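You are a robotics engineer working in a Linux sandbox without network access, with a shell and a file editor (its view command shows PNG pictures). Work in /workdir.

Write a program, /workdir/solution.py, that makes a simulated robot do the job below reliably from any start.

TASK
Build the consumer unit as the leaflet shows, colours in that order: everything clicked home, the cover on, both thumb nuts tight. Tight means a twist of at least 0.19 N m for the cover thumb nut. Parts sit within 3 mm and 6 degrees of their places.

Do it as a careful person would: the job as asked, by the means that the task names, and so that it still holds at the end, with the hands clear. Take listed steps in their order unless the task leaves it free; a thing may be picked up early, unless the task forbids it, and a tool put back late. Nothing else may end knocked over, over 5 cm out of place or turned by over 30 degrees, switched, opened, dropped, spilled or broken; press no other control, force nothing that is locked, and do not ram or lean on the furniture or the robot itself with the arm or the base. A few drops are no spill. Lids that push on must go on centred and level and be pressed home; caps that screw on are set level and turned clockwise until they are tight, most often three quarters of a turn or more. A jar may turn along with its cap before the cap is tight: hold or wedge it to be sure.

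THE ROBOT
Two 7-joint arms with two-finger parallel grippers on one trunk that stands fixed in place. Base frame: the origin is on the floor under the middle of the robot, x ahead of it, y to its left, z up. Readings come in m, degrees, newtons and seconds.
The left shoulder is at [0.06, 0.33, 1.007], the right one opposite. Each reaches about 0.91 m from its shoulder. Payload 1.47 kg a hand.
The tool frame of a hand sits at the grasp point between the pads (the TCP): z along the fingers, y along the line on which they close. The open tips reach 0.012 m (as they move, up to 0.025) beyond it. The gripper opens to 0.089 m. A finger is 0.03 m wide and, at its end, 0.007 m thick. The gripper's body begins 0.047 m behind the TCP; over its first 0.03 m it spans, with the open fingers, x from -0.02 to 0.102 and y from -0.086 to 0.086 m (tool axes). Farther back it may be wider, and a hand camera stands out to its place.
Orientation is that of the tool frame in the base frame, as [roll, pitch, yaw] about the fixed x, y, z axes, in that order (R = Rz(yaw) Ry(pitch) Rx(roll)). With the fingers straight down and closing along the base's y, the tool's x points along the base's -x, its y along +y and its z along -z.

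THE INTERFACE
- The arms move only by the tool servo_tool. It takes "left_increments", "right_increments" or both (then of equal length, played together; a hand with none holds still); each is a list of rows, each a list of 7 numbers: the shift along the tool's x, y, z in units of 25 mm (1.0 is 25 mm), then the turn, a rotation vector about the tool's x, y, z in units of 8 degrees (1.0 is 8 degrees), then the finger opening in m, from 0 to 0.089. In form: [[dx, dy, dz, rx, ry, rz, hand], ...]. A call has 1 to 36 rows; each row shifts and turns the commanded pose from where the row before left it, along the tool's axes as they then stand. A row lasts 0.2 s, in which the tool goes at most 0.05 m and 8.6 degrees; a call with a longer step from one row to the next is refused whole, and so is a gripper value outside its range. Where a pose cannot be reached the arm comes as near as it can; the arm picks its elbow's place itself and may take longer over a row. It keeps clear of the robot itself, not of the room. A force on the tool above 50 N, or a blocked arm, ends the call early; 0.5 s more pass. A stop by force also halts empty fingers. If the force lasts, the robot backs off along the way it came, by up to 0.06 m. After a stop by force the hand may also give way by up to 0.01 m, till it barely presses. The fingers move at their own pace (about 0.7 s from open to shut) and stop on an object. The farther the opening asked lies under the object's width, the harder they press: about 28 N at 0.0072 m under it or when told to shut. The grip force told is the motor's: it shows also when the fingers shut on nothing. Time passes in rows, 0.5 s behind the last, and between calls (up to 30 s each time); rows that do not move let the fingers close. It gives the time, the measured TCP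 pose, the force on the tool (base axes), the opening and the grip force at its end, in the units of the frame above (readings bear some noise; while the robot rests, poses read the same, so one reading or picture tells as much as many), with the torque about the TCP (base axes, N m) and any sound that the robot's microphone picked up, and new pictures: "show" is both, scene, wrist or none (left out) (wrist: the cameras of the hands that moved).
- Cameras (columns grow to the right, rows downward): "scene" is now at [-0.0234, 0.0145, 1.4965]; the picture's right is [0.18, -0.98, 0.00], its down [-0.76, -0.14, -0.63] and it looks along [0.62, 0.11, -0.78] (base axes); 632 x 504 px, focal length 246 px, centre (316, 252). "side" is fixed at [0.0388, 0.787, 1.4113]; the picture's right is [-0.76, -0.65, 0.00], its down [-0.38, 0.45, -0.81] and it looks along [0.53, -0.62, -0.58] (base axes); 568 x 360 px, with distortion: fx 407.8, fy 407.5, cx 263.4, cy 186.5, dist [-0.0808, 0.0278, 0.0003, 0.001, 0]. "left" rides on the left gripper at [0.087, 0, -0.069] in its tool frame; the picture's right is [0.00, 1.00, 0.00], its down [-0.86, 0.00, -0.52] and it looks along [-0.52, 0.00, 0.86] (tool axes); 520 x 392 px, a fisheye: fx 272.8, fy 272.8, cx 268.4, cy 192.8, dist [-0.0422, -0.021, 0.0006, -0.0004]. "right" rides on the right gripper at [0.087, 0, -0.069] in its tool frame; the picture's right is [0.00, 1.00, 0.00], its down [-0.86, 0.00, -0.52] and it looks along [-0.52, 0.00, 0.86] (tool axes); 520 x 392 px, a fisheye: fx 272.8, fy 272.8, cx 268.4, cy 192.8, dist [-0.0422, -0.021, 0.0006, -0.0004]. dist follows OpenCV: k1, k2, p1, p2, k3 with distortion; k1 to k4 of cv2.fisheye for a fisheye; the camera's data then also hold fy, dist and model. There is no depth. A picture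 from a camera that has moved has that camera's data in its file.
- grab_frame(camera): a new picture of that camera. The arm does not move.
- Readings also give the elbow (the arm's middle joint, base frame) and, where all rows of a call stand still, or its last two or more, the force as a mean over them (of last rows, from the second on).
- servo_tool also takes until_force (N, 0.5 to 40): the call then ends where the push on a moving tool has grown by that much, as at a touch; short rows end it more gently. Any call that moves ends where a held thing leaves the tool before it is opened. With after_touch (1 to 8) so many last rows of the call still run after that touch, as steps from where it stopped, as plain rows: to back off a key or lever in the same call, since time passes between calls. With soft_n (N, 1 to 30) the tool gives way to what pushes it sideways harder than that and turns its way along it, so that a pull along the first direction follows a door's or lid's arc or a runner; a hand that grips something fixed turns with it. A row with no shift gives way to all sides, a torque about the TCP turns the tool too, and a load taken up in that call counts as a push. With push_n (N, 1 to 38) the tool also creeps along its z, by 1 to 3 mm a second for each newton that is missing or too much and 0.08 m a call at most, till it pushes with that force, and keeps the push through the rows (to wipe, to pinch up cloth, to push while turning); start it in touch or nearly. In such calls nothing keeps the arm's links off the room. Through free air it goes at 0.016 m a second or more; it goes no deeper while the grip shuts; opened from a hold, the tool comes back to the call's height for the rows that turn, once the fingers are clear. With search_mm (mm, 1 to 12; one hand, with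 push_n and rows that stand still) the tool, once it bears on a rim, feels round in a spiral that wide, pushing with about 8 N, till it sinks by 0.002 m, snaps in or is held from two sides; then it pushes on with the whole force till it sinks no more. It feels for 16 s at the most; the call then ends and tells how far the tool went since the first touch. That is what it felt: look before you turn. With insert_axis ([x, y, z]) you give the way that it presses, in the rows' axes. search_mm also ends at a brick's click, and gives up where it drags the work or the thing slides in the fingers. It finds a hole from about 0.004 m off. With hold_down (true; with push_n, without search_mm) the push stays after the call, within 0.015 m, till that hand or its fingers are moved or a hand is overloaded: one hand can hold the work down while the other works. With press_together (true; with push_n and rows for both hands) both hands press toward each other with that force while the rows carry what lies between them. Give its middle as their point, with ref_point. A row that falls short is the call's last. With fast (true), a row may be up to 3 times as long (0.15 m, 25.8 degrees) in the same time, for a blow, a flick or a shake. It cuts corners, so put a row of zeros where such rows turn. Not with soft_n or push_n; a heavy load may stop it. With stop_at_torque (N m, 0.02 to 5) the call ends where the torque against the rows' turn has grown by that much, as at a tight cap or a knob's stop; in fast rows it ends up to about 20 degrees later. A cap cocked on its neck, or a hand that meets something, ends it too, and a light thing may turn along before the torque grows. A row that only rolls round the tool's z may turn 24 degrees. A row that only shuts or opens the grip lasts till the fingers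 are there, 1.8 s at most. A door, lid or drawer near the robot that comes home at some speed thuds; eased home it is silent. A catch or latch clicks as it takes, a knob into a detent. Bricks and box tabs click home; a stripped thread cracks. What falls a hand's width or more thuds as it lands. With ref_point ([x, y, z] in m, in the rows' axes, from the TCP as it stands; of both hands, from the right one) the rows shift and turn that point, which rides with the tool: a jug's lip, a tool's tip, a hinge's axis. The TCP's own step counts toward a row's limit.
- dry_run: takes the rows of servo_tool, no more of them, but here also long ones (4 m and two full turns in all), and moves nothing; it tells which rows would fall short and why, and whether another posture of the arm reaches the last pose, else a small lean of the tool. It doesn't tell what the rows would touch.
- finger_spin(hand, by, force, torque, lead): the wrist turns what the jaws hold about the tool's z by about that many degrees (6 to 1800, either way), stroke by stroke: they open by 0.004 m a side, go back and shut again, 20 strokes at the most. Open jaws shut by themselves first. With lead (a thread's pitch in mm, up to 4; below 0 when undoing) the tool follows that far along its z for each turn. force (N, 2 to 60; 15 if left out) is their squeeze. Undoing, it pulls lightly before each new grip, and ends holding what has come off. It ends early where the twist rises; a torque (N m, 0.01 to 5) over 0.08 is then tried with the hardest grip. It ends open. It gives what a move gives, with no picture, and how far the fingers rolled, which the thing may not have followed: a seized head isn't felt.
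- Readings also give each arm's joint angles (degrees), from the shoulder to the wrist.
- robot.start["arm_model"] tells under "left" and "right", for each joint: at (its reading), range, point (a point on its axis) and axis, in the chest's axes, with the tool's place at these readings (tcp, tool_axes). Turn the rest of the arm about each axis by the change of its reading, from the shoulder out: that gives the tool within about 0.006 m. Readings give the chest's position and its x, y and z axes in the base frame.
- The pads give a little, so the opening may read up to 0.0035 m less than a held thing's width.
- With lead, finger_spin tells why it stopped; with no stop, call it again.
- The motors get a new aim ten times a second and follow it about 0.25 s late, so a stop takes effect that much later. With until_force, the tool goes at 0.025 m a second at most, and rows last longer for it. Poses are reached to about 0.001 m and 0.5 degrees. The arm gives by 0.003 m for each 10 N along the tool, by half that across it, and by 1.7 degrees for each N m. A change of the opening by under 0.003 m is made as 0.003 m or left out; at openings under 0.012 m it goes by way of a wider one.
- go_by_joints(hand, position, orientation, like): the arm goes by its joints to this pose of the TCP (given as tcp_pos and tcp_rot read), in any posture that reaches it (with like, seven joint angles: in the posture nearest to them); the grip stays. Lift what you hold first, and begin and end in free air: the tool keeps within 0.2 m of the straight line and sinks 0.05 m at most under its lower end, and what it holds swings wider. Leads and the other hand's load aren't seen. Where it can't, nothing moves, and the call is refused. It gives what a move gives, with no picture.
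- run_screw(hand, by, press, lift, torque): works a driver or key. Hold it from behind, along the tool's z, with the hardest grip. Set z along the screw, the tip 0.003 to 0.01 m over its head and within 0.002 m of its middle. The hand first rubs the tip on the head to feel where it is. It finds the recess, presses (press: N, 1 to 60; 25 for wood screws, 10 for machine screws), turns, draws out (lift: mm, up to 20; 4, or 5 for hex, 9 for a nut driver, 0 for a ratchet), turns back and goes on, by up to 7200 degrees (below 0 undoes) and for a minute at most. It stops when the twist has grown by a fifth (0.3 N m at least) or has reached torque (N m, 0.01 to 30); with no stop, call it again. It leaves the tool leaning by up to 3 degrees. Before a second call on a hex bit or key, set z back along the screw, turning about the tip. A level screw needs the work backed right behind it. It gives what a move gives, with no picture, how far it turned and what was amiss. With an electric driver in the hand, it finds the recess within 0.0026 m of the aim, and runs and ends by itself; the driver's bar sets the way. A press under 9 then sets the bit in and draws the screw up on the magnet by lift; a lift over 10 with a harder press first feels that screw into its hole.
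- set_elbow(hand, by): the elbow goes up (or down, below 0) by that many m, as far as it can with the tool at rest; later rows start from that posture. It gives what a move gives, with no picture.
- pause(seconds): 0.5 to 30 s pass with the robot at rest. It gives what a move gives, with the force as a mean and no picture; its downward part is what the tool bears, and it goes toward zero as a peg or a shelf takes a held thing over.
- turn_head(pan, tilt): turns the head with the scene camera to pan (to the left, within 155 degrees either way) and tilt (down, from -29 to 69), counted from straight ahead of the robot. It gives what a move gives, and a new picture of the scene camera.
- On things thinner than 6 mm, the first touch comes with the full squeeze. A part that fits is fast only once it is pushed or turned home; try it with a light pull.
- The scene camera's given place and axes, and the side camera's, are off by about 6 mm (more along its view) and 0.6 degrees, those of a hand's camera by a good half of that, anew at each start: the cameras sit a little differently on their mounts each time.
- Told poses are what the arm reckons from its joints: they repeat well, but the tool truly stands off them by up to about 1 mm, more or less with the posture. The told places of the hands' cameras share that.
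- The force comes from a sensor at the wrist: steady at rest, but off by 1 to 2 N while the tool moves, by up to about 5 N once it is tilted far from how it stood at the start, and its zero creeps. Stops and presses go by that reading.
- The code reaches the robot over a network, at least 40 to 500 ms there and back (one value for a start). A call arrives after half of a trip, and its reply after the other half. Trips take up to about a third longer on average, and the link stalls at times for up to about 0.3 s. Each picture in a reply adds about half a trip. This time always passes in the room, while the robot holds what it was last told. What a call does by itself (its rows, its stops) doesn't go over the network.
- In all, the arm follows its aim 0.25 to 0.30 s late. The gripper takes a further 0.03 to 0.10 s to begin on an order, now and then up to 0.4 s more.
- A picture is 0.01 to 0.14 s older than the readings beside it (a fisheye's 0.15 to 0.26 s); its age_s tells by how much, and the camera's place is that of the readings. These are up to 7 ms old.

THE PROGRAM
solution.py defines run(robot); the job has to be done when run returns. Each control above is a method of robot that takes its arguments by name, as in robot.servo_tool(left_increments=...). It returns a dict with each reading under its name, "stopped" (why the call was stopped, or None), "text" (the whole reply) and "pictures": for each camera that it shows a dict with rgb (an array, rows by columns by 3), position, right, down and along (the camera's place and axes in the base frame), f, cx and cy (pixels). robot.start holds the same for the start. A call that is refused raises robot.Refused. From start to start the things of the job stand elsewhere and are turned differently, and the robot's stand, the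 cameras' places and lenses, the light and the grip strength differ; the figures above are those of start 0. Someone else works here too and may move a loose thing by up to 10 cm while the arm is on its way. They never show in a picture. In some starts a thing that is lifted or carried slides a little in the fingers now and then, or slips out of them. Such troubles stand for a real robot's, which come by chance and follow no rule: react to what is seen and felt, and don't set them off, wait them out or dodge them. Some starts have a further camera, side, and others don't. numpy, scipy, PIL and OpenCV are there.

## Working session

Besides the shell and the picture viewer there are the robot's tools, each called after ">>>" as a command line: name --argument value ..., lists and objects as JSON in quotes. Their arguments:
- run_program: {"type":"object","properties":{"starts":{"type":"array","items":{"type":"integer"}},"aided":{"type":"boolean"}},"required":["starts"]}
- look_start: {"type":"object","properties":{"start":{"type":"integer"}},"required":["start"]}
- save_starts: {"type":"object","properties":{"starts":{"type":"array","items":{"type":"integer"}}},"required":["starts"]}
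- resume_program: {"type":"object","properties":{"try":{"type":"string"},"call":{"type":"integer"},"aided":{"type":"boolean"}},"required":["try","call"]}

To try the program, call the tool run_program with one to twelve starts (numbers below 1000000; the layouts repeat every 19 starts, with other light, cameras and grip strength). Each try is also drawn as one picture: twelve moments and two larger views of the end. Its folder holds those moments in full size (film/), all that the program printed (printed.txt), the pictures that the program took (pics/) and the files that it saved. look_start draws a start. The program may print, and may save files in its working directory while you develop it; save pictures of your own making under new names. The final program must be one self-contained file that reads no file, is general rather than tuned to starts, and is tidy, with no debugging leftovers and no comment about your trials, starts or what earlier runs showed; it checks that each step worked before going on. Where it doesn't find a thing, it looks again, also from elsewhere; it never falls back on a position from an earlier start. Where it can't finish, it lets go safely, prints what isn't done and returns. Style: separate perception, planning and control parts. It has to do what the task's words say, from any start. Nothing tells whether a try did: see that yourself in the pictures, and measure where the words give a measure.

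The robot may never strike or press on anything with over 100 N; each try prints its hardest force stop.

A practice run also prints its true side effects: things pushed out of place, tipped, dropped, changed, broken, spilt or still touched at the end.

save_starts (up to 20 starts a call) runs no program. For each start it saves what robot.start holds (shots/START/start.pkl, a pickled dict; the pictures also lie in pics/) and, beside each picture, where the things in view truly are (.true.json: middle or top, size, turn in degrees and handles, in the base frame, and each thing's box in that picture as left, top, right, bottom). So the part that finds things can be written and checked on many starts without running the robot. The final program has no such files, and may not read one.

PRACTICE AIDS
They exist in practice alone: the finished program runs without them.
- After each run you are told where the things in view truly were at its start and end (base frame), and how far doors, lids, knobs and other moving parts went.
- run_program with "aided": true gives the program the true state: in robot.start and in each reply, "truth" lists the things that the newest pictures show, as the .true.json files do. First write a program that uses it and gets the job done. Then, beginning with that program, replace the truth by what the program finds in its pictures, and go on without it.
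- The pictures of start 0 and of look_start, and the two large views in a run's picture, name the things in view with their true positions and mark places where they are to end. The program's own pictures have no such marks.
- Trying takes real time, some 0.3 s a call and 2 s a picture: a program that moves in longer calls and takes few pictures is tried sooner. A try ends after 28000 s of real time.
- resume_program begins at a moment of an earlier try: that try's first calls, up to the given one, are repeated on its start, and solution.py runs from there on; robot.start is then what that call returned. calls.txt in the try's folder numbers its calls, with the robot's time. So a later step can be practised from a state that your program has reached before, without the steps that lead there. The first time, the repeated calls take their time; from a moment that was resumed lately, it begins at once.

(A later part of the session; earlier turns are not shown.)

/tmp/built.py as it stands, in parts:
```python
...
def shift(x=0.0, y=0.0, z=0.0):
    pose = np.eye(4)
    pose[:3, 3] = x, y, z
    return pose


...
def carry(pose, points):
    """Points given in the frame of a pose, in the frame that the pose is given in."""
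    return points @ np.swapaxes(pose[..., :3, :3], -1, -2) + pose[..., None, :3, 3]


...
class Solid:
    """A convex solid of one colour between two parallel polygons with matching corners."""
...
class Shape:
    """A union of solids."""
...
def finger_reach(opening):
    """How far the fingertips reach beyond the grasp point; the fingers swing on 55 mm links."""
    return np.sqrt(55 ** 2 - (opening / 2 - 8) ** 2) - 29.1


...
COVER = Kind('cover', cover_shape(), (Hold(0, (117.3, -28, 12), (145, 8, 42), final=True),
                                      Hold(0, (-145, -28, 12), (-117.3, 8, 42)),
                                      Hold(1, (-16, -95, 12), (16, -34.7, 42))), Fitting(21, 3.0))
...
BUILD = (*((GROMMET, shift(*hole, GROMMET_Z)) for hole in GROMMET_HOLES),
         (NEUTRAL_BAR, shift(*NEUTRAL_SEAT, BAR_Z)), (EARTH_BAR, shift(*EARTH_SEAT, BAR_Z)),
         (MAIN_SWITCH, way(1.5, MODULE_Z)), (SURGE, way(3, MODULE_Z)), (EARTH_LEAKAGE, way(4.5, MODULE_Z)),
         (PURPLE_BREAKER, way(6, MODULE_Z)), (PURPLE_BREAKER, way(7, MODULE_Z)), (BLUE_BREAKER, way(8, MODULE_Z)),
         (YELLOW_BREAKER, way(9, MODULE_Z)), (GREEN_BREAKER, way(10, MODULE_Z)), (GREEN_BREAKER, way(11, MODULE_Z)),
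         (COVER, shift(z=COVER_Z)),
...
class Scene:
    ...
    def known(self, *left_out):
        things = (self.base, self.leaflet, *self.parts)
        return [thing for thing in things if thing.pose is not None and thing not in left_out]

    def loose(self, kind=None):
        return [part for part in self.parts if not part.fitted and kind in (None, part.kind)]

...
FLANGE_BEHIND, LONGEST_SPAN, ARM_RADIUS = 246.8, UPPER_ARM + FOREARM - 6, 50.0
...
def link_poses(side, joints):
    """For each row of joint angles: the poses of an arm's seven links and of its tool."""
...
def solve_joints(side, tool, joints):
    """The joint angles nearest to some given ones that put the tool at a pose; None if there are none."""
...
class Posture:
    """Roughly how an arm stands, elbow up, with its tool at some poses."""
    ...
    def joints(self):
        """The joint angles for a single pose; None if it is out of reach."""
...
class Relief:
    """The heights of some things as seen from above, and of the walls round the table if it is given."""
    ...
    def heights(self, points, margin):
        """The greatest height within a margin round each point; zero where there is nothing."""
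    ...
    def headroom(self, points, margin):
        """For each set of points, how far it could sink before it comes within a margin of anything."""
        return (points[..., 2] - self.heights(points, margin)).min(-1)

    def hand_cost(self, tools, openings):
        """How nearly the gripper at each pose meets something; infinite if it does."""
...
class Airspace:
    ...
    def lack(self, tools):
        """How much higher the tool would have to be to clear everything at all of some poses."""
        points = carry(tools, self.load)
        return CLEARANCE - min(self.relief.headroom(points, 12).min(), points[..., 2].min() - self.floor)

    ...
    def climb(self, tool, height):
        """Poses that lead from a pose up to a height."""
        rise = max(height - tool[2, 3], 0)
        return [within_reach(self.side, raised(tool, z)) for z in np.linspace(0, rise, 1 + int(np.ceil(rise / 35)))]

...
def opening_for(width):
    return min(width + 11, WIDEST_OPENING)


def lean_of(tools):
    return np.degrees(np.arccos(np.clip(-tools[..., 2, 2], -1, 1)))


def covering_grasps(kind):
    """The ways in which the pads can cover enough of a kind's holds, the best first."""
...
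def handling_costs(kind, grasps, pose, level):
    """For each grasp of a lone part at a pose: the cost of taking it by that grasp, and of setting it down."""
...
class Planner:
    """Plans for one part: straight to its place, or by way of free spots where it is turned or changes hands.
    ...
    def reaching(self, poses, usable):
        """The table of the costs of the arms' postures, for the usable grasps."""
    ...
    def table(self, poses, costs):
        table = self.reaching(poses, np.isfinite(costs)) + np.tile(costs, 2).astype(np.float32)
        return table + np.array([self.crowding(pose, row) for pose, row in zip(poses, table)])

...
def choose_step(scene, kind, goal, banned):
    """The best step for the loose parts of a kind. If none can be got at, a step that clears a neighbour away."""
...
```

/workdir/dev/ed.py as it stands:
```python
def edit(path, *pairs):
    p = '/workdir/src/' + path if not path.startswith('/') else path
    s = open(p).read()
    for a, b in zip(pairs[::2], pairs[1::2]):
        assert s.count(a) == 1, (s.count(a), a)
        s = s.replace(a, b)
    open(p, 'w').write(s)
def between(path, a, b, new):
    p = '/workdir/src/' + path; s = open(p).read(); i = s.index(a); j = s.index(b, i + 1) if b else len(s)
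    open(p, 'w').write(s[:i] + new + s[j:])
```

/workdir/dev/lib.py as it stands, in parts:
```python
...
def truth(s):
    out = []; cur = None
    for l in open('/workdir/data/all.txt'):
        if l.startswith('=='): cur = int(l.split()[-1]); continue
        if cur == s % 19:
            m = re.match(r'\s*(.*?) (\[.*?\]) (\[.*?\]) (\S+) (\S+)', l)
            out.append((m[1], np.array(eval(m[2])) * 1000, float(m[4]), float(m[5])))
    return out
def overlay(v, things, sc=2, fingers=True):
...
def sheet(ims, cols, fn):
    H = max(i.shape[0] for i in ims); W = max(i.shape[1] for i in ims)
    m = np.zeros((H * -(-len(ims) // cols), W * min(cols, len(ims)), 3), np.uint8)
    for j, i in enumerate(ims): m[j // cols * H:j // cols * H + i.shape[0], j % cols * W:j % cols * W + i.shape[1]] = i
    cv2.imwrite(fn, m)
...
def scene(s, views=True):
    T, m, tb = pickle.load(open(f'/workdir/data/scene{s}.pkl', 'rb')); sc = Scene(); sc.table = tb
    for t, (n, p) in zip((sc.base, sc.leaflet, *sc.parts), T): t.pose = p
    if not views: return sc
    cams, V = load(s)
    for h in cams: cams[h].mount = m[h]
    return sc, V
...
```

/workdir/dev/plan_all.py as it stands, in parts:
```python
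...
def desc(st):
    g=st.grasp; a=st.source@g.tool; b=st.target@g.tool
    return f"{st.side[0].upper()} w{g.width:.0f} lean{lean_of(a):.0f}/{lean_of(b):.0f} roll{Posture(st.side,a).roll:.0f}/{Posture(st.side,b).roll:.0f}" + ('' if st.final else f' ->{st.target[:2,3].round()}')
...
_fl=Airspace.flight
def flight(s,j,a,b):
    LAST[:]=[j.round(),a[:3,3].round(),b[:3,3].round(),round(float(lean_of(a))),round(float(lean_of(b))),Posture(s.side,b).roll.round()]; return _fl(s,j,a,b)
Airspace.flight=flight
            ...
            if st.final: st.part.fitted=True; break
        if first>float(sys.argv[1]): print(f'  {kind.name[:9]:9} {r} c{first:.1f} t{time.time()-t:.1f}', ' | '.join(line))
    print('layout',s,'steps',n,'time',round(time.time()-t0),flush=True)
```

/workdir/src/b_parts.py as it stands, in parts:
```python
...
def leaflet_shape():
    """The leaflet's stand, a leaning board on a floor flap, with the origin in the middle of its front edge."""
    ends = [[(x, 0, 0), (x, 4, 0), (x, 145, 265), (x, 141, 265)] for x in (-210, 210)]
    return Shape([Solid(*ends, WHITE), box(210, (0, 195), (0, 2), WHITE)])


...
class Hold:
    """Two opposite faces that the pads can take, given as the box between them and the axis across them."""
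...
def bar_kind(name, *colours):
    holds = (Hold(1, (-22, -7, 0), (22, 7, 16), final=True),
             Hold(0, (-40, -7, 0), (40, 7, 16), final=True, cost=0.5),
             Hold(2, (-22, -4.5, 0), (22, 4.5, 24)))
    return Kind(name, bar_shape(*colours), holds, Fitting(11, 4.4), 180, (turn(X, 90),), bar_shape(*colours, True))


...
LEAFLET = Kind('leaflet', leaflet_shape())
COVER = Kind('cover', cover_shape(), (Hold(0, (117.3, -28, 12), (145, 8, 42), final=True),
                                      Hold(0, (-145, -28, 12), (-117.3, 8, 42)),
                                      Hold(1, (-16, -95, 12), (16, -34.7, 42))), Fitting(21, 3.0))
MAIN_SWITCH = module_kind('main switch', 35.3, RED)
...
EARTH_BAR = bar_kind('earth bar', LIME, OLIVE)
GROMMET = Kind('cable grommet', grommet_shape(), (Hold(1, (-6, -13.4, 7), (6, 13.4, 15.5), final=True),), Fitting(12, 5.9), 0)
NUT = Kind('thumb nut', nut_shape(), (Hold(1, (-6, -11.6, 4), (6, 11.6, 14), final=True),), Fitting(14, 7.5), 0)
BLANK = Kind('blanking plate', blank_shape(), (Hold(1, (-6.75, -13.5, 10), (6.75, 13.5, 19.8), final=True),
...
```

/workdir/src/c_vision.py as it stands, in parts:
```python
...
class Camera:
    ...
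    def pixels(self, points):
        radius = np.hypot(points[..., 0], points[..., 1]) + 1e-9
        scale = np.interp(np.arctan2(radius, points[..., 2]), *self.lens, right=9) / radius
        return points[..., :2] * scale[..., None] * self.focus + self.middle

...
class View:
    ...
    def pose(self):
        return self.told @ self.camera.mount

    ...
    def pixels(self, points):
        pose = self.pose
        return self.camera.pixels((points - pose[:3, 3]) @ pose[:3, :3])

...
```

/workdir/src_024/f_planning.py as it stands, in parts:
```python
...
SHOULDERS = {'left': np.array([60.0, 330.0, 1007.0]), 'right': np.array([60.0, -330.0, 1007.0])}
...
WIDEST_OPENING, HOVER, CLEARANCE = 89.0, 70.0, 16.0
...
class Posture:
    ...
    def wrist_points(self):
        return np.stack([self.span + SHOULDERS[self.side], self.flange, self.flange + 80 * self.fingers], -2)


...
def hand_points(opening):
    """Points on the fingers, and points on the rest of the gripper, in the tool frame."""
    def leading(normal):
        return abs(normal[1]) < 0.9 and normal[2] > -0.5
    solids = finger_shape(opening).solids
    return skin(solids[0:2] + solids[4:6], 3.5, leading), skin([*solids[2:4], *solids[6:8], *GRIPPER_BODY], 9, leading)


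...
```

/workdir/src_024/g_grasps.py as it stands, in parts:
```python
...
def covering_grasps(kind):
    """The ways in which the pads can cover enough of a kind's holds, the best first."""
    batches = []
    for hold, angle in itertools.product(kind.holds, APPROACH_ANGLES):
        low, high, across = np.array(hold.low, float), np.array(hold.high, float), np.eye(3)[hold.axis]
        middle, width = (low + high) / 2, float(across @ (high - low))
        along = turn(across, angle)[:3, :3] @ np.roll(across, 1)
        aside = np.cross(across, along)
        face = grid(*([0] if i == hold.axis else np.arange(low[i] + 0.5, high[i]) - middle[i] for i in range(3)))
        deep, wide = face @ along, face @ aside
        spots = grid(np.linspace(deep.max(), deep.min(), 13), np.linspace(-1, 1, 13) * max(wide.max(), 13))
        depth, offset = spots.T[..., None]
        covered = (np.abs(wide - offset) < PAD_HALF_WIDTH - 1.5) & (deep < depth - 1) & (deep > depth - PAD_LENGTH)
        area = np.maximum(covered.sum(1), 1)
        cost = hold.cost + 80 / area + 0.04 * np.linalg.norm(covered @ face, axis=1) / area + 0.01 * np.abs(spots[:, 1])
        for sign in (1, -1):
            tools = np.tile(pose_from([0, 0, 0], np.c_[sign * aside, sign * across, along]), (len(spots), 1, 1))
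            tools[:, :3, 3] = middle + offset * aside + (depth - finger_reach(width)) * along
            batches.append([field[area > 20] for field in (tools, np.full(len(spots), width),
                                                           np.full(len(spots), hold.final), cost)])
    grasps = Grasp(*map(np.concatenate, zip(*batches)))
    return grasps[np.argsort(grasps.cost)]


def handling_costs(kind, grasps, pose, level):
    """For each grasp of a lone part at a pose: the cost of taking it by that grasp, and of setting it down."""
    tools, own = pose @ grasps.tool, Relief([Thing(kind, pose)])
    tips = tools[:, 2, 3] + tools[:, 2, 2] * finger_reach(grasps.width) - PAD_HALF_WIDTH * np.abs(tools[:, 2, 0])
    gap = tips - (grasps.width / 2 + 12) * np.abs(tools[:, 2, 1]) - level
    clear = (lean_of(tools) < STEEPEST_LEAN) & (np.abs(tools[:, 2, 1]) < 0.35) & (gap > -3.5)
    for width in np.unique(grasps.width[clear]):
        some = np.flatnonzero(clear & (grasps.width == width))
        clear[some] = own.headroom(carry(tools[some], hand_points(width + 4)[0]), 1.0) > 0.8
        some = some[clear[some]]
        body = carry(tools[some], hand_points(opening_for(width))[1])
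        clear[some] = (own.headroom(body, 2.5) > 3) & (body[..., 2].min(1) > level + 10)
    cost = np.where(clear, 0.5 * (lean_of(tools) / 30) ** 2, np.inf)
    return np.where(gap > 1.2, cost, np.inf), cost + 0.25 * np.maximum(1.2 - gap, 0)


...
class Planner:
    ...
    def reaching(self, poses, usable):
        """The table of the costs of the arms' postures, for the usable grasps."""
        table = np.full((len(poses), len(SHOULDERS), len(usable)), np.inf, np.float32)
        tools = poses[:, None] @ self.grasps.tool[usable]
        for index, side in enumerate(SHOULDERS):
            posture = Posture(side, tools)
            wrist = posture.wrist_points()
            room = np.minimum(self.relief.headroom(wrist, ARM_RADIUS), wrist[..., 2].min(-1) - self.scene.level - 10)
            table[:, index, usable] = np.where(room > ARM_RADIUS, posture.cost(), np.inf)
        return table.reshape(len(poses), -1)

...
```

```bash
cd /workdir && cat > /tmp/e.py <<'E'
exec(open('dev/ed.py').read())
edit('b_parts.py', 'Hold(1, (-6, -11.6, 4), (6, 11.6, 14), final=True)', 'Hold(1, (-6, -12, 4), (6, 12, 14), final=True)')
edit('/workdir/dev/plan_all.py', "return _fl(s,j,a,b)", """r=_fl(s,j,a,b)
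    if r is None:
        for h in range(800,1200,60):
            up, down = s.climb(a, h), s.climb(b, h)[::-1]
            first, last = solve_joints(s.side, up[-1], j), Posture(s.side, down[0]).joints()
            if last is None: print('   h',h,'no joints',down[0][:3,3], Posture(s.side, down[0]).span); continue
            links = link_poses(s.side, np.linspace(j if first is None else first, last, 50))
            arm = np.stack([*links[:, 3:7, :3, 3].swapaxes(0, 1), *(carry(links[:, 7], -z * Z)[:, 0] for z in (170, 250))], 1)
            hr = s.relief.headroom(arm[:,:,None], ARM_RADIUS); i = np.unravel_index(hr.argmin(), hr.shape)
            print('   h',h,'tool lack',round(s.lack(links[:, 7])),'arm',round(hr.min()),i,arm[i].round(),last.round())
    return r""".replace("r=_fl(s,j,a,b)\n    if","r=_fl(s,j,a,b)\n    if"))
E
python /tmp/e.py; export OMP_NUM_THREADS=1 OPENBLAS_NUM_THREADS=1; (python dev/plan_all.py 50 7 9 > /tmp/p1.txt 2>&1 &  python dev/plan_all.py 50 18 13 > /tmp/p2.txt 2>&1; wait); cat /tmp/p1.txt /tmp/p2.txt | sed 's/array//g; s/np.float64//g; s/np.int64//g; s/  */ /g' | cut -c1-200
```

```text
 h 800 tool lack 59 arm -572 ((49), (3)) [ 446. -730. 928.] [ -45. 40. 2. 102. 62. 72. -140.]
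 h 860 tool lack 4 arm -516 ((49), (3)) [ 446. -730. 984.] [ -45. 33. 1. 103. 61. 75. -135.]
 h 920 tool lack -56 arm -456 ((49), (3)) [ 446. -730. 1044.] [ -46. 27. 1. 103. 59. 79. -130.]
 h 980 tool lack -116 arm -396 ((49), (3)) [ 446. -730. 1104.] [ -46. 22. 1. 100. 58. 83. -124.]
 h 1040 tool lack -176 arm -337 ((49), (3)) [ 446. -730. 1163.] [ -46. 19. 0. 96. 58. 88. -118.]
 h 1100 tool lack -224 arm -277 ((49), (3)) [ 446. -730. 1223.] [ -46. 16. 0. 91. 58. 92. -111.]
 h 1160 tool lack -280 arm -217 ((49), (3)) [ 446. -730. 1283.] [ -47. 16. 0. 82. 58. 97. -104.]
 main swit (2, ([ 640., -434.])) c99.0 t6.6 R w45 lean60/30 roll134/-98 | TROUBLE there is no way through the air held=False <module>>act>fly[([ -6., -37., 0., 132., -0., 84., -6.]), ([ 350., -363., 1
 surge mod (2, ([ 863., -327.])) c99.0 t11.1 R w50 lean20/20 roll31/-84 ->[ 703. -516.] | R w45 lean60/30 roll-0/-94 | HIGH 1098
 cover (0, ([775., 353.])) c99.0 t1.0 L w28 lean20/20 roll-127/53 | HIGH 1154
layout 7 steps 21 time 54
 main swit (2, ([ 890., -361.])) c99.0 t4.7 R w45 lean45/45 roll11/74 ->[515. 90.] | HIGH 1106 | L w45 lean0/0 roll28/108
 h 800 tool lack 472 arm -452 ((42), (5)) [ 604. -642. 1048.] [-29. 41. 1. 88. 33. 62. 59.]
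 h 860 tool lack 465 arm -397 ((40), (3)) [ 601. -642. 1103.] [-29. 36. 1. 87. 31. 68. 62.]
 h 920 tool lack 460 arm -346 ((39), (3)) [ 599. -642. 1154.] [-29. 32. 1. 83. 30. 74. 66.]
 h 980 tool lack 459 arm -296 ((37), (3)) [ 597. -642. 1204.] [-29. 30. 0. 77. 29. 82. 70.]
 h 1040 tool lack 441 arm -246 ((0), (3)) [ 589. -667. 1254.] [-29. 30. 0. 68. 29. 90. 74.]
 h 1100 tool lack 381 arm -186 ((0), (3)) [ 589. -667. 1314.] [-30. 34. -0. 53. 29. 101. 79.]
 h 1160 tool lack -368 arm -126 ((0), (3)) [ 564. -650. 1374.] [-31. 35. -0. 41. 31. 110. 84.]
 surge mod (1, ([ 644., -467.])) c99.0 t8.1 R w82 lean0/0 roll-28/-87 ->[ 639. -482.] | R w82 lean30/60 roll-60/-3 ->[515. 90.] | TROUBLE there is no way through the air held=False <module>>act>fly[([
layout 9 steps 27 time 59
 h 800 tool lack 47 arm -506 ((49), (3)) [ 629. -535. 994.] [ -18. 42. 2. 90. 58. 51. -114.]
 h 860 tool lack 6 arm -465 ((49), (3)) [ 629. -535. 1035.] [ -18. 38. 2. 90. 56. 54. -111.]
 h 920 tool lack -54 arm -405 ((49), (3)) [ 629. -535. 1095.] [ -18. 33. 1. 89. 53. 58. -105.]
 h 980 tool lack -114 arm -345 ((49), (3)) [ 629. -535. 1155.] [-18. 29. 1. 85. 50. 63. -99.]
 h 1040 tool lack -174 arm -285 ((49), (3)) [ 629. -535. 1215.] [-18. 27. 0. 80. 47. 68. -93.]
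 h 1100 tool lack -234 arm -225 ((49), (3)) [ 629. -535. 1275.] [-19. 27. 0. 71. 45. 75. -87.]
 h 1160 tool lack -294 arm -175 ((49), (1)) [ 560. -504. 1325.] [-19. 30. -0. 59. 44. 83. -80.]
 earth lea (2, ([ 788., -276.])) c99.0 t4.3 R w45 lean45/45 roll108/71 ->[485. 85.] | TROUBLE there is no way through the air held=False <module>>act>fly[([ -6., -37., 0., 132., -0., 84., -6.]), ([ 35
layout 18 steps 28 time 45
 h 800 tool lack 83 arm -305 ((49), (5)) [ 458. -550. 1195.] [ -6. -37. 0. 132. -0. 84. -6.]
 h 860 tool lack 40 arm -305 ((49), (5)) [ 458. -551. 1195.] [ -6. -37. 0. 132. -0. 84. -6.]
 h 920 tool lack -20 arm -305 ((49), (5)) [ 458. -550. 1195.] [ -6. -37. 0. 132. -0. 84. -6.]
 h 980 tool lack -80 arm -305 ((48), (5)) [ 465. -542. 1195.] [ -6. -37. 0. 132. -0. 84. -6.]
 h 1040 tool lack -140 arm -305 ((49), (5)) [ 458. -551. 1195.] [ -6. -37. 0. 132. -0. 84. -6.]
 h 1100 tool lack -200 arm -275 ((49), (5)) [ 458. -551. 1225.] [ -6. -36. 0. 127. -0. 89. -6.]
 h 1160 tool lack -260 arm -215 ((49), (5)) [ 458. -551. 1285.] [ -6. -32. 0. 114. -0. 98. -6.]
 earth lea (2, ([ 479., -263.])) c99.0 t6.1 R w45 lean30/60 roll-132/-55 ->[450. 175.] | L w45 lean0/0 roll-38/-75 | TROUBLE there is no way through the air held=False <module>>act>use>park>fly[([31.,
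layout 13 steps 28 time 53
```

```bash
cd /workdir && cat > /tmp/t.py <<'E'
exec(open('dev/lib.py').read())
for s in range(19):
    sc = scene(s, False); print(s, sc.table[:, 1].min(), sc.table[:, 1].max(), sc.table[:, 0].min(), sc.table[:, 0].max(), end=' | ')
j = np.array([-6., -37., 0., 132., 0, 84., -6.])
print(link_poses('right', j[None])[0][:, :3, 3])
E
python /tmp/t.py; grep -n "wall\|WALL" -r dev/*.py | head
```

```text
0 -514.0 814.0 442.0 1006.0 | 1 -614.0 854.0 442.0 1006.0 | 2 -614.0 866.0 442.0 1006.0 | 3 -562.0 842.0 442.0 1006.0 | 4 -666.0 750.0 390.0 1006.0 | 5 -566.0 846.0 394.0 1006.0 | 6 -514.0 866.0 442.0 1006.0 | 7 -666.0 850.0 394.0 1006.0 | 8 -666.0 846.0 394.0 1006.0 | 9 -614.0 854.0 442.0 1006.0 | 10 -666.0 862.0 390.0 1006.0 | 11 -662.0 854.0 442.0 1006.0 | 12 -614.0 774.0 442.0 1006.0 | 13 -514.0 846.0 394.0 1006.0 | 14 -514.0 842.0 442.0 1006.0 | 15 -566.0 850.0 442.0 1006.0 | 16 -514.0 866.0 390.0 1006.0 | 17 -614.0 778.0 442.0 1006.0 | 18 -466.0 850.0 442.0 1006.0 | [[  60.   -330.   1007.  ]
 [  60.   -330.   1007.  ]
 [  60.   -330.   1007.  ]
 [ -73.67 -315.95 1272.6 ]
 [ 272.38 -352.32 1319.95]
 [ 272.38 -352.32 1319.95]
 [ 347.95 -360.26 1321.28]
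 [ 352.23 -360.72 1074.51]]
```

```bash
cd /workdir && grep -n "layout 13" -B3 /tmp/p2.txt | sed 's/array//g; s/np.float64//g; s/np.int64//g; s/  */ /g' | cut -c1-600; grep -n "^   h" /tmp/p2.txt | tail -1
```

```text
15- h 1100 tool lack -200 arm -275 ((49), (5)) [ 458. -551. 1225.] [ -6. -36. 0. 127. -0. 89. -6.]
16- h 1160 tool lack -260 arm -215 ((49), (5)) [ 458. -551. 1285.] [ -6. -32. 0. 114. -0. 98. -6.]
17- earth lea (2, ([ 479., -263.])) c99.0 t6.1 R w45 lean30/60 roll-132/-55 ->[450. 175.] | L w45 lean0/0 roll-38/-75 | TROUBLE there is no way through the air held=False <module>>act>use>park>fly[([31., 44., 2., 92., 69., 66., 49.]), ([464., 151., 817.]), ([ 350., -363., 1070.]), 60, 0, (6.0)]
18:layout 13 steps 28 time 53
16:   h 1160 tool lack -260 arm -215 (np.int64(49), np.int64(5)) [ 458. -551. 1285.] [ -6. -32.   0. 114.  -0.  98.  -6.]
```

```bash
cd /workdir && cat > /tmp/e.py <<'E'
exec(open('dev/ed.py').read())
edit('f_planning.py', "arm = np.stack([*links[:, 3:7, :3, 3].swapaxes(0, 1), *(carry(links[:, 7], -z * Z)[:, 0] for z in (170, 250))], 1)",
 "arm = np.hstack([links[:, 3:7, :3, 3], carry(links[:, 7], np.outer([-170, -250], Z))])")
s = open('/workdir/dev/plan_all.py').read(); i = s.index("    if r is None:\n        for h"); j = s.index("    return r", i)
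open('/workdir/dev/plan_all.py', 'w').write(s[:i] + s[j:])
E
python /tmp/e.py; export OMP_NUM_THREADS=1 OPENBLAS_NUM_THREADS=1; (python dev/plan_all.py 50 7 9 10 0 1 2 3 4 5 6 > /tmp/p1.txt 2>&1 &  python dev/plan_all.py 50 18 13 14 8 11 12 15 16 17 > /tmp/p2.txt 2>&1; wait); cat /tmp/p1.txt /tmp/p2.txt | sed 's/array//g; s/np.float64//g; s/np.int64//g; s/  */ /g' | cut -c1-260
```

```text
 main swit (2, ([ 640., -434.])) c99.0 t6.2 R w45 lean60/30 roll134/-98 | TROUBLE there is no way through the air held=False <module>>act>fly[([ -6., -37., 0., 132., -0., 84., -6.]), ([ 350., -363., 1070.]), ([ 563., -551., 805.]), 0, 60, (133.0)]
 surge mod (2, ([ 863., -327.])) c99.0 t10.2 R w50 lean20/20 roll31/-84 ->[ 703. -516.] | R w45 lean60/30 roll-0/-94 | HIGH 1098
 cover (0, ([775., 353.])) c99.0 t0.9 L w28 lean20/20 roll-127/53 | HIGH 1154
layout 7 steps 21 time 53
 main swit (2, ([ 890., -361.])) c99.0 t4.1 R w45 lean45/45 roll11/74 ->[515. 90.] | HIGH 1106 | L w45 lean0/0 roll28/108
 surge mod (1, ([ 644., -467.])) c99.0 t8.0 R w82 lean0/0 roll-28/-87 ->[ 639. -482.] | R w82 lean30/60 roll-60/-3 ->[515. 90.] | TROUBLE there is no way through the air held=False <module>>act>fly[([-31., 33., -3., 66., 30., 91., 70.]), ([ 621., -548., 1023.]
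layout 9 steps 27 time 55
 neutral b None c99.0 t0.7 NO PLAN
 earth bar None c99.0 t0.5 NO PLAN
layout 10 steps 19 time 27
 neutral b None c99.0 t0.6 NO PLAN
 main swit (2, ([ 885., -254.])) c99.0 t6.3 R w50 lean30/30 roll69/103 ->[552. 100.] | HIGH 1049 | R w45 lean45/45 roll4/74 ->[515. 90.] | L w45 lean0/0 roll28/99
layout 0 steps 27 time 47
layout 1 steps 25 time 41
 earth lea (2, ([ 846., -381.])) c99.0 t8.4 R w50 lean10/10 roll-20/-75 ->[ 638. -341.] | R w45 lean60/30 roll11/-100 | HIGH 1089
 cover (0, ([667., 457.])) c99.0 t0.4 L w28 lean20/20 roll-128/46 | HIGH 1055
layout 2 steps 25 time 45
 earth bar None c99.0 t0.5 NO PLAN
layout 3 steps 24 time 36
layout 4 steps 26 time 45
layout 5 steps 25 time 40
 earth lea (2, ([850., -94.])) c99.0 t8.5 R w50 lean30/30 roll58/-89 ->[515. 138.] | HIGH 1011 | L w82 lean30/60 roll-41/14 ->[515. 100.] | L w45 lean0/0 roll27/104
layout 6 steps 27 time 49
 earth lea (2, ([ 788., -276.])) c99.0 t4.0 R w45 lean45/45 roll108/71 ->[485. 85.] | TROUBLE there is no way through the air held=False <module>>act>fly[([ -6., -37., 0., 132., -0., 84., -6.]), ([ 350., -363., 1070.]), ([ 720., -386., 820.]), 0, 45, (108.0)] 
layout 18 steps 28 time 42
layout 13 steps 28 time 48
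 cover (0, ([668., 515.])) c99.0 t0.7 L w60 lean10/10 roll67/-104 ->[650. 505.] | HIGH 1068 | L w28 lean0/0 roll11/28 | HIGH 1033
layout 14 steps 28 time 45
layout 8 steps 27 time 53
 cover (0, ([769., 386.])) c99.0 t0.7 L w28 lean30/30 roll-54/45 ->[ 605. -340.] | HIGH 1090 | R w28 lean0/0 roll154/-16
layout 11 steps 28 time 50
layout 12 steps 26 time 44
layout 15 steps 25 time 40
 cover (0, ([617., 519.])) c99.0 t0.3 L w28 lean0/0 roll-40/30 | HIGH 1057
layout 16 steps 24 time 48
layout 17 steps 26 time 44
```

```bash
cd /workdir && cat > /tmp/e.py <<'E'
exec(open('dev/ed.py').read())
edit('b_parts.py', 'Hold(2, (-22, -4.5, 0), (22, 4.5, 24))', 'Hold(2, (-22, -4.5, 0), (22, 4.5, 24.5))',
 '''Hold(0, (117.3, -28, 12), (145, 8, 42), final=True),
                                      Hold(0, (-145, -28, 12), (-117.3, 8, 42)),
                                      Hold(1, (-16, -95, 12), (16, -34.7, 42))''', '''Hold(0, (117.3, -28, 12), (145, 8, 24), final=True),
                                      Hold(0, (-145, -28, 12), (-117.3, 8, 24)),
                                      Hold(1, (-16, -95, 12), (16, -34.7, 24))''')
edit('g_grasps.py', 'hand_points(width + 4)', 'hand_points(width + 5)',
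 "room = np.minimum(self.relief.headroom(wrist, ARM_RADIUS), wrist", "room = np.minimum(self.relief.headroom(wrist, ARM_RADIUS + 10), wrist")
edit('f_planning.py', '''        return np.stack([self.span + SHOULDERS[self.side], self.flange, self.flange + 80 * self.fingers], -2)''',
'''        """Points in the wrist, also for the tool drawn back to a hover."""
        wrist = self.span + SHOULDERS[self.side]
        return np.stack([wrist, self.flange, self.flange + 80 * self.fingers,
                         wrist - HOVER * self.fingers, self.flange - HOVER * self.fingers], -2)''')
E
python /tmp/e.py; export OMP_NUM_THREADS=1 OPENBLAS_NUM_THREADS=1; sed -i "s/if first>float(sys.argv\[1\]): print/if first>float(sys.argv[1]) or kind.name==os.environ.get('K'): print/" dev/plan_all.py; (K=cover python dev/plan_all.py 50 7 9 10 0 1 2 3 4 5 6 > /tmp/p1.txt 2>&1 &  K=cover python dev/plan_all.py 50 18 13 14 8 11 12 15 16 17 > /tmp/p2.txt 2>&1; wait); cat /tmp/p1.txt /tmp/p2.txt | sed 's/array//g; s/np.float64//g; s/np.int64//g; s/  */ /g' | cut -c1-260
```

```text
 surge mod (2, ([ 863., -327.])) c99.0 t11.1 R w50 lean20/20 roll31/-84 ->[ 703. -516.] | R w45 lean60/30 roll-0/-94 | HIGH 1098
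 cover None c99.0 t2.2 NO PLAN
layout 7 steps 21 time 58
 main swit (2, ([ 890., -361.])) c99.0 t4.6 R w45 lean45/45 roll11/74 ->[515. 90.] | HIGH 1106 | L w45 lean0/0 roll28/108
 cover None c99.0 t1.5 NO PLAN
layout 9 steps 25 time 63
 earth bar None c99.0 t0.5 NO PLAN
 cover (0, ([591., 383.])) c99.0 t1.2 L w60 lean0/0 roll92/-76 ->[625. 355.] | R w28 lean30/30 roll-45/-111 ->[ 630. -545.] | HIGH 1052 | R w28 lean20/20 roll-46/-15 | HIGH 1058
layout 10 steps 24 time 36
 main swit (2, ([ 885., -254.])) c99.0 t7.0 R w50 lean30/30 roll69/103 ->[552. 100.] | HIGH 1049 | R w45 lean45/45 roll4/74 ->[515. 90.] | L w45 lean0/0 roll28/99
 cover None c99.0 t1.5 NO PLAN
layout 0 steps 28 time 60
 cover None c99.0 t1.5 NO PLAN
layout 1 steps 24 time 45
 earth lea (2, ([ 846., -381.])) c99.0 t9.7 R w50 lean10/10 roll-20/-75 ->[ 638. -341.] | R w45 lean60/30 roll11/-100 | HIGH 1089
 cover None c99.0 t1.6 NO PLAN
layout 2 steps 24 time 53
 cover None c99.0 t1.5 NO PLAN
layout 3 steps 24 time 44
 cover (0, ([609., 296.])) c99.0 t1.1 L w28 lean0/0 roll-62/14 ->[600. 355.] | R w28 lean30/30 roll-23/70 ->[ 625. -365.] | HIGH 1064 | R w28 lean20/20 roll25/-15
layout 4 steps 28 time 45
 cover None c99.0 t1.5 NO PLAN
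layout 5 steps 23 time 41
 earth lea (2, ([850., -94.])) c99.0 t8.2 R w50 lean30/30 roll58/-89 ->[515. 138.] | HIGH 1011 | L w82 lean30/60 roll-41/14 ->[515. 100.] | L w45 lean0/0 roll27/104
 cover None c99.0 t1.5 NO PLAN
layout 6 steps 26 time 51
 cover None c99.0 t1.8 NO PLAN
layout 18 steps 27 time 47
 cover None c99.0 t1.8 NO PLAN
layout 13 steps 26 time 55
 cover None c99.0 t1.5 NO PLAN
layout 14 steps 26 time 49
 cover None c99.0 t10.4 NO PLAN
layout 8 steps 25 time 69
 cover None c99.0 t1.5 NO PLAN
layout 11 steps 26 time 54
 cover None c99.0 t1.6 NO PLAN
layout 12 steps 25 time 50
 cover None c99.0 t1.7 NO PLAN
layout 15 steps 24 time 42
 cover None c99.0 t1.6 NO PLAN
layout 16 steps 23 time 49
 cover None c99.0 t1.6 NO PLAN
layout 17 steps 24 time 48
```

```bash
cd /workdir && cat > /tmp/t.py <<'E'
exec(open('dev/lib.py').read())
COVER.holds = (Hold(0, (117.3, -28, 12), (145, 8, 42), final=True),)
sc = scene(0, False)
for p, (k, place) in zip(sc.parts, BUILD):
    if k is COVER: cover = p; goal = sc.base.pose @ place; break
    p.pose, p.fitted = sc.base.pose @ place, True
g = covering_grasps(COVER); own = handling_costs(COVER, g, cover.pose, sc.level)[0]
tools = goal @ g.tool; rel = Relief(sc.known(cover), sc.table)
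c = rel.hand_cost(tools, (g.width[0], opening_for(g.width[0]))); tip = (g.tool @ shift(z=finger_reach(27.7)))[:, :3, 3]
lean = lean_of(tools).round()
for a in (0, 10, 20, 30):
    for name, ok in (('own', np.isfinite(own)), ('goal', np.isfinite(c)), ('both', np.isfinite(own + c))):
        m = ok & (lean == a); print(a, name, m.sum(), np.unique(np.c_[tip[m, 2].round(1), c[m]], axis=0)[:5].tolist())
E
python /tmp/t.py; grep -h "cover r0" runs/018*/log.txt runs/024*/log.txt | cut -c1-130 | sort -u | head -20
```

```text
0 own 96 [[12.5, inf], [14.9, inf], [17.3, inf], [19.8, inf], [22.2, inf]]
0 goal 172 [[17.3, 0.0], [19.8, 0.0], [22.2, 0.0], [24.6, 0.0], [27.0, 0.0]]
0 both 48 [[27.0, 0.0], [29.4, 0.0], [31.8, 0.0], [34.2, 0.0], [36.7, 0.0]]
10 own 130 [[9.9, inf], [10.5, inf], [12.2, inf], [12.8, inf], [13.4, inf]]
10 goal 270 [[17.9, 0.0], [18.5, 0.0], [19.0, 0.0], [19.6, 0.0], [20.2, 0.0]]
10 both 72 [[24.2, 0.0], [24.7, 0.0], [25.3, 0.0], [27.0, 0.0], [27.6, 0.0]]
20 own 86 [[17.8, inf], [19.0, inf], [20.9, inf], [22.1, inf], [23.3, inf]]
20 goal 229 [[16.0, 0.0], [16.6, 0.0], [17.8, 0.0], [19.0, 0.0], [19.7, 0.0]]
20 both 66 [[25.1, 0.0], [26.4, 0.0], [28.2, 0.0], [29.4, 0.0], [30.1, 0.0]]
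30 own 76 [[22.7, inf], [24.6, inf], [25.8, inf], [27.7, 0.0], [28.9, inf]]
30 goal 189 [[14.6, 0.0], [15.8, 0.0], [17.7, 0.0], [18.3, 0.0], [18.9, 0.0]]
30 both 66 [[27.7, 0.0], [30.7, 0.0], [31.9, 0.0], [32.6, 0.0], [33.8, 0.0]]
#404 t864 cover r0 [675. 482.] left w60 lean 0/0 roll 33/-107 -> [620. 485.] tip [  0.  -64.8  12.5] c8.3 cpu0.6
#419 t890 cover r0 [620. 485.] left w28 lean 0/0 roll -2/33 FINAL tip [131.2 -12.9  27. ] c3.9 cpu0.1
#568 t1262 cover r0 [719. 411.] left w60 lean 0/0 roll -17/-103 -> [695. 460.] tip [  0.  -64.8  12.5] c11.5 cpu0.8
#583 t1291 cover r0 [695. 460.] left w28 lean 20/20 roll 0/46 FINAL tip [131.2 -11.1  30.1] c7.1 cpu0.4
#584 t1186 cover r0 [675. 482.] left w60 lean 0/0 roll 33/-107 -> [620. 485.] tip [  0.  -64.8  12.5] c8.3 cpu0.8
#599 t1211 cover r0 [620. 485.] left w28 lean 0/0 roll -2/33 FINAL tip [131.2 -12.9  27. ] c4.0 cpu0.1
#607 t1181 cover r0 [678. 468.] left w28 lean 0/0 roll 55/-28 -> [655. 505.] tip [-131.2  -10.    12.5] c9.5 cpu0.7
#620 t1411 cover r0 [697. 526.] left w28 lean 0/0 roll -40/28 FINAL tip [131.2 -12.9  27. ] c5.0 cpu0.6
#621 t1202 cover r0 [655. 505.] left w28 lean 0/0 roll -4/28 FINAL tip [131.2 -12.9  27. ] c5.1 cpu0.1
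#628 t1249 cover r0 [676. 469.] left w28 lean 0/0 roll 55/-28 -> [650. 510.] tip [-131.2  -10.    12.5] c9.4 cpu0.7
#642 t1271 cover r0 [650. 510.] left w28 lean 0/0 roll -5/28 FINAL tip [131.2 -12.9  27. ] c5.0 cpu0.1
#643 t1393 cover r0 [694. 460.] left w28 lean 20/20 roll 1/45 FINAL tip [131.2  -3.3  39.9] c8.9 cpu0.4
```

```bash
cd /workdir && sed -i 's/(145, 8, 24), final/(145, 8, 33), final/; s/(-117.3, 8, 24))/(-117.3, 8, 33))/; s/(16, -34.7, 24))/(16, -34.7, 33))/' src/b_parts.py && cat > /tmp/t.py <<'E'
exec(open('dev/plan_all.py').read().split('for s in map')[0])
for s in range(19):
    sc = scene(s, False)
    for p, (k, place) in zip(sc.parts, BUILD):
        if k is COVER: cover = p; goal = sc.base.pose @ place; break
        p.pose, p.fitted = sc.base.pose @ place, True
    line = []
    for k in range(5):
        st = choose_step(sc, COVER, goal, [])
        if not st: line.append('NO PLAN'); break
        line.append(desc(st) + ' z%.0f' % (st.grasp.tool @ shift(z=finger_reach(st.grasp.width)))[2, 3]); st.part.pose = st.target
        if st.final: break
    print(s, sc.base.pose[:2, 3].round(), ' | '.join(line))
sc = scene(10, False); bar = sc.loose(EARTH_BAR)[0]; print(bar.centre, bar.rest, bar.pose[:3, :3])
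print([(t.kind.name, (t.centre - bar.centre).round()) for t in sc.known(bar) if np.linalg.norm(t.centre - bar.centre) < 90 + t.kind.shape.radius])
P = Planner(sc, bar); print(np.isfinite(handling_costs(bar.kind, P.grasps, bar.pose, sc.level)[0]).sum(), np.isfinite(P.take).sum())
E
python /tmp/t.py
```

```text
0 [695. 135.] L w28 lean0/0 roll55/-28 ->[655. 510.] z12 | L w28 lean0/0 roll-5/28 z26
1 [696.  35.] L w28 lean20/20 roll23/46 z28
2 [695.  35.] L w28 lean20/20 roll-128/46 z28
3 [695.  85.] L w28 lean10/10 roll102/26 ->[ 610. -240.] z10 | R w28 lean0/0 roll-11/-25 z26
4 [645. -16.] L w28 lean0/0 roll-62/88 ->[600. 355.] z12 | L w28 lean20/20 roll105/53 z28
5 [646.  85.] L w60 lean0/0 roll33/-107 ->[620. 485.] z12 | L w28 lean0/0 roll-2/33 z26
6 [694. 135.] L w28 lean0/0 roll-40/28 z26
7 [645. -15.] L w28 lean20/20 roll-127/53 z28
8 [645. -15.] L w28 lean0/0 roll89/-19 ->[625. 390.] z12 | L w28 lean20/20 roll15/53 z28
9 [695.  34.] L w60 lean0/0 roll-17/-103 ->[695. 460.] z12 | L w28 lean20/20 roll0/46 z28
10 [645. -15.] L w28 lean20/20 roll-9/-127 z28
11 [696. -15.] L w28 lean30/30 roll-54/45 ->[ 605. -340.] z25 | R w28 lean0/0 roll154/-16 z26
12 [695.  35.] L w28 lean20/20 roll-132/46 z28
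13 [646. 135.] L w60 lean10/10 roll59/-107 ->[600. 505.] z10 | L w28 lean0/0 roll10/30 z26
14 [695. 135.] L w60 lean10/10 roll68/-104 ->[650. 505.] z10 | L w28 lean0/0 roll11/28 z26
15 [695.  85.] L w28 lean10/10 roll71/36 z28
16 [646. 135.] L w28 lean0/0 roll-40/30 z26
17 [695.  34.] L w60 lean0/0 roll64/-103 ->[695. 460.] z12 | L w28 lean20/20 roll0/46 z28
18 [694. 186.] L w28 lean0/0 roll-123/24 z26
[762.46  41.71 747.  ] 1 [[-0.26  0.   -0.97]
 [-0.97 -0.    0.26]
 [ 0.    1.    0.  ]]
[('base', array([-118.,  -57.,   32.])), ('leaflet', array([181.,  -0., 126.]))]
591 0
```

```bash
cd /workdir && cat > /tmp/t.py <<'E'
exec(open('dev/lib.py').read())
sc = scene(10, False); bar = sc.loose(EARTH_BAR)[0]; print(sc.leaflet.pose[:3], sc.base.pose[:3, 3], [t for t in truth(10) if 'earth' in t[0] or 'leaf' in t[0]])
P = Planner(sc, bar); g = P.grasps; ok = np.isfinite(handling_costs(bar.kind, g, bar.pose, sc.level)[0])
for pose in P.poses:
    tools = pose @ g.tool; r = np.isfinite(P.reaching(pose[None], ok)[0]).reshape(2, -1).any(0)
    for w in np.unique(g.width):
        m = r & (g.width == w)
        if not m.any(): continue
        f = np.vstack([hand_points(o)[0] for o in (w, opening_for(w))])
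        a = P.relief.headroom(carry(tools[m], f), 1.0); b = P.relief.headroom(carry(tools[m], hand_points(opening_for(w))[1]), 6)
        print(w, m.sum(), np.unique(lean_of(tools[m]).round()), 'fingers ok', (a > 1).sum(), 'body ok', (b > 4).sum(), np.sort(a)[-3:])
E
python /tmp/t.py
```

```text
[[ -0.16   0.99   0.   847.58]
 [ -0.99  -0.16   0.    56.61]
 [  0.     0.     1.   740.  ]] [644.96 -15.26 740.  ] [('earth bar', array([765.,  42., 747.]), -106.0, 90.0), ('earth leakage module', array([ 492., -475.,  758.]), -70.0, 90.0)]
24.5 10 [30. 45.] fingers ok 0 body ok 5 [-22.73 -22.73 -20.75]
80.0 97 [10. 20. 30. 45.] fingers ok 3 body ok 52 [3.71 4.12 5.48]
```

```bash
cd /workdir && cat >> /tmp/t.py <<'E'
        for i in np.flatnonzero(a > 1): 
            pts = carry(tools[m][i], hand_points(opening_for(w))[1]); h = pts[:, 2] - P.relief.heights(pts, 6)
            print('    ', lean_of(tools[m][i]).round(), Posture('left', tools[m][i]).roll.round(), (g.tool[m][i] @ shift(z=finger_reach(w)))[:3, 3], a[i].round(1), b[i].round(1), pts[h.argmin()], hand_points(opening_for(w))[1][h.argmin()])
E
sed -i 's/np.linspace(-1, 1, 13) \* max(wide.max(), 13))/np.linspace(-1, 1, 15) * (wide.max() + 9))/' src/g_grasps.py; python /tmp/t.py | tail -n +5 | head -30
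```

```text
80.0 110 [10. 20. 30. 45. 60.] fingers ok 18 body ok 53 [ 20.34  20.54 741.33]
     20.0 10.0 [ -0.    -0.54 -11.64] 741.3 -161.7 [839.59  39.45 843.28] [ 80.8 -18.  -58. ]
     20.0 10.0 [ -0.     0.82 -11.15] 19.2 -160.4 [839.11  39.58 844.64] [ 80.8 -18.  -58. ]
     20.0 10.0 [-0.   -0.08 -8.69] 12.4 -158.7 [843.46  38.4  846.28] [ 88.2 -18.  -58. ]
     20.0 10.0 [-0.    1.28 -8.2 ] 13.8 -157.4 [842.98  38.53 847.64] [ 88.2 -18.  -58. ]
     20.0 10.0 [-0.    0.39 -5.75] 4.1 -158.3 [840.61  39.18 846.75] [ 88.2 -18.  -58. ]
     20.0 10.0 [ -0.     2.17 -10.65] 20.5 -159.0 [838.64  39.71 846.  ] [ 80.8 -18.  -58. ]
     20.0 10.0 [-0.    4.89 -9.66] 20.3 -153.8 [844.39  38.15 851.25] [ 88.2 -18.  -58. ]
     30.0 14.0 [ -0.     3.96 -11.36] 8.4 -138.8 [840.9   39.1  866.23] [103. -18. -58.]
     20.0 10.0 [-0.    2.64 -7.71] 12.2 -156.0 [842.5   38.66 849.  ] [ 88.2 -18.  -58. ]
     30.0 14.0 [ -0.     5.31 -10.58] 7.0 -137.4 [840.15  39.3  867.58] [103. -18. -58.]
     30.0 14.0 [-0.    2.62 -9.04] 1.6 -140.1 [838.67  39.7  864.89] [103. -18. -58.]
     20.0 10.0 [-0.    1.75 -5.25] 5.5 -156.9 [840.14  39.3  848.1 ] [ 88.2 -18.  -58. ]
     30.0 14.0 [-0.    5.33 -7.48] 1.6 12.1 [736.93   2.52 778.11] [-17.    44.5  -23.96]
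     30.0 14.0 [-0.    6.67 -9.8 ] 8.4 -136.1 [839.4   39.51 868.93] [103. -18. -58.]
     20.0 10.0 [-0.    5.36 -6.72] 12.0 -153.3 [841.55  38.92 851.71] [ 88.2 -18.  -58. ]
     30.0 14.0 [-0.    6.68 -6.7 ] 3.0 13.5 [736.18   2.72 779.47] [-17.    44.5  -23.96]
     20.0 10.0 [-0.    5.82 -3.77] 6.6 -152.8 [838.71  39.69 852.18] [ 88.2 -18.  -58. ]
     30.0 14.0 [-0.    8.03 -5.91] 1.7 14.8 [735.42   2.93 780.82] [-17.    44.5  -23.96]
```

```bash
cd /workdir && cat > /tmp/e.py <<'E'
exec(open('dev/ed.py').read())
edit('b_parts.py', '''    ends = [[(x, 0, 0), (x, 4, 0), (x, 145, 265), (x, 141, 265)] for x in (-210, 210)]
    return Shape([Solid(*ends, WHITE), box''', '''    edges = [[(-210, y, z), (210, y, z), (210, y + 4, z), (-210, y + 4, z)] for y, z in ((0, 0), (141, 265))]
    return Shape([Solid(*edges, WHITE), box''')
E
python /tmp/e.py; export OMP_NUM_THREADS=1 OPENBLAS_NUM_THREADS=1; (python dev/plan_all.py 50 7 9 10 0 1 2 3 4 5 6 > /tmp/p1.txt 2>&1 &  python dev/plan_all.py 50 18 13 14 8 11 12 15 16 17 > /tmp/p2.txt 2>&1; wait); cat /tmp/p1.txt /tmp/p2.txt | sed 's/array//g; s/np.float64//g; s/np.int64//g; s/  */ /g' | cut -c1-200 | tr '\n' '~' | sed 's/~layout/ ; L/g' | tr '~' '\n'
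python - <<'E'
exec(open('dev/lib.py').read())
sc, V = scene(10); v = sorted(V, key=lambda v: np.linalg.norm(v.pixels(carry(sc.leaflet.pose, np.array([0, 40., 80]))[0]) - [268, 190]))
sheet([overlay(x, [sc.leaflet, sc.base], 1.4, False) for x in v[:3:2]], 2, 'v/a.png')
E
```

```text
Still running in the background as job /tmp/bash_jobs.1000/812a8f17151c (pid 7696).
```

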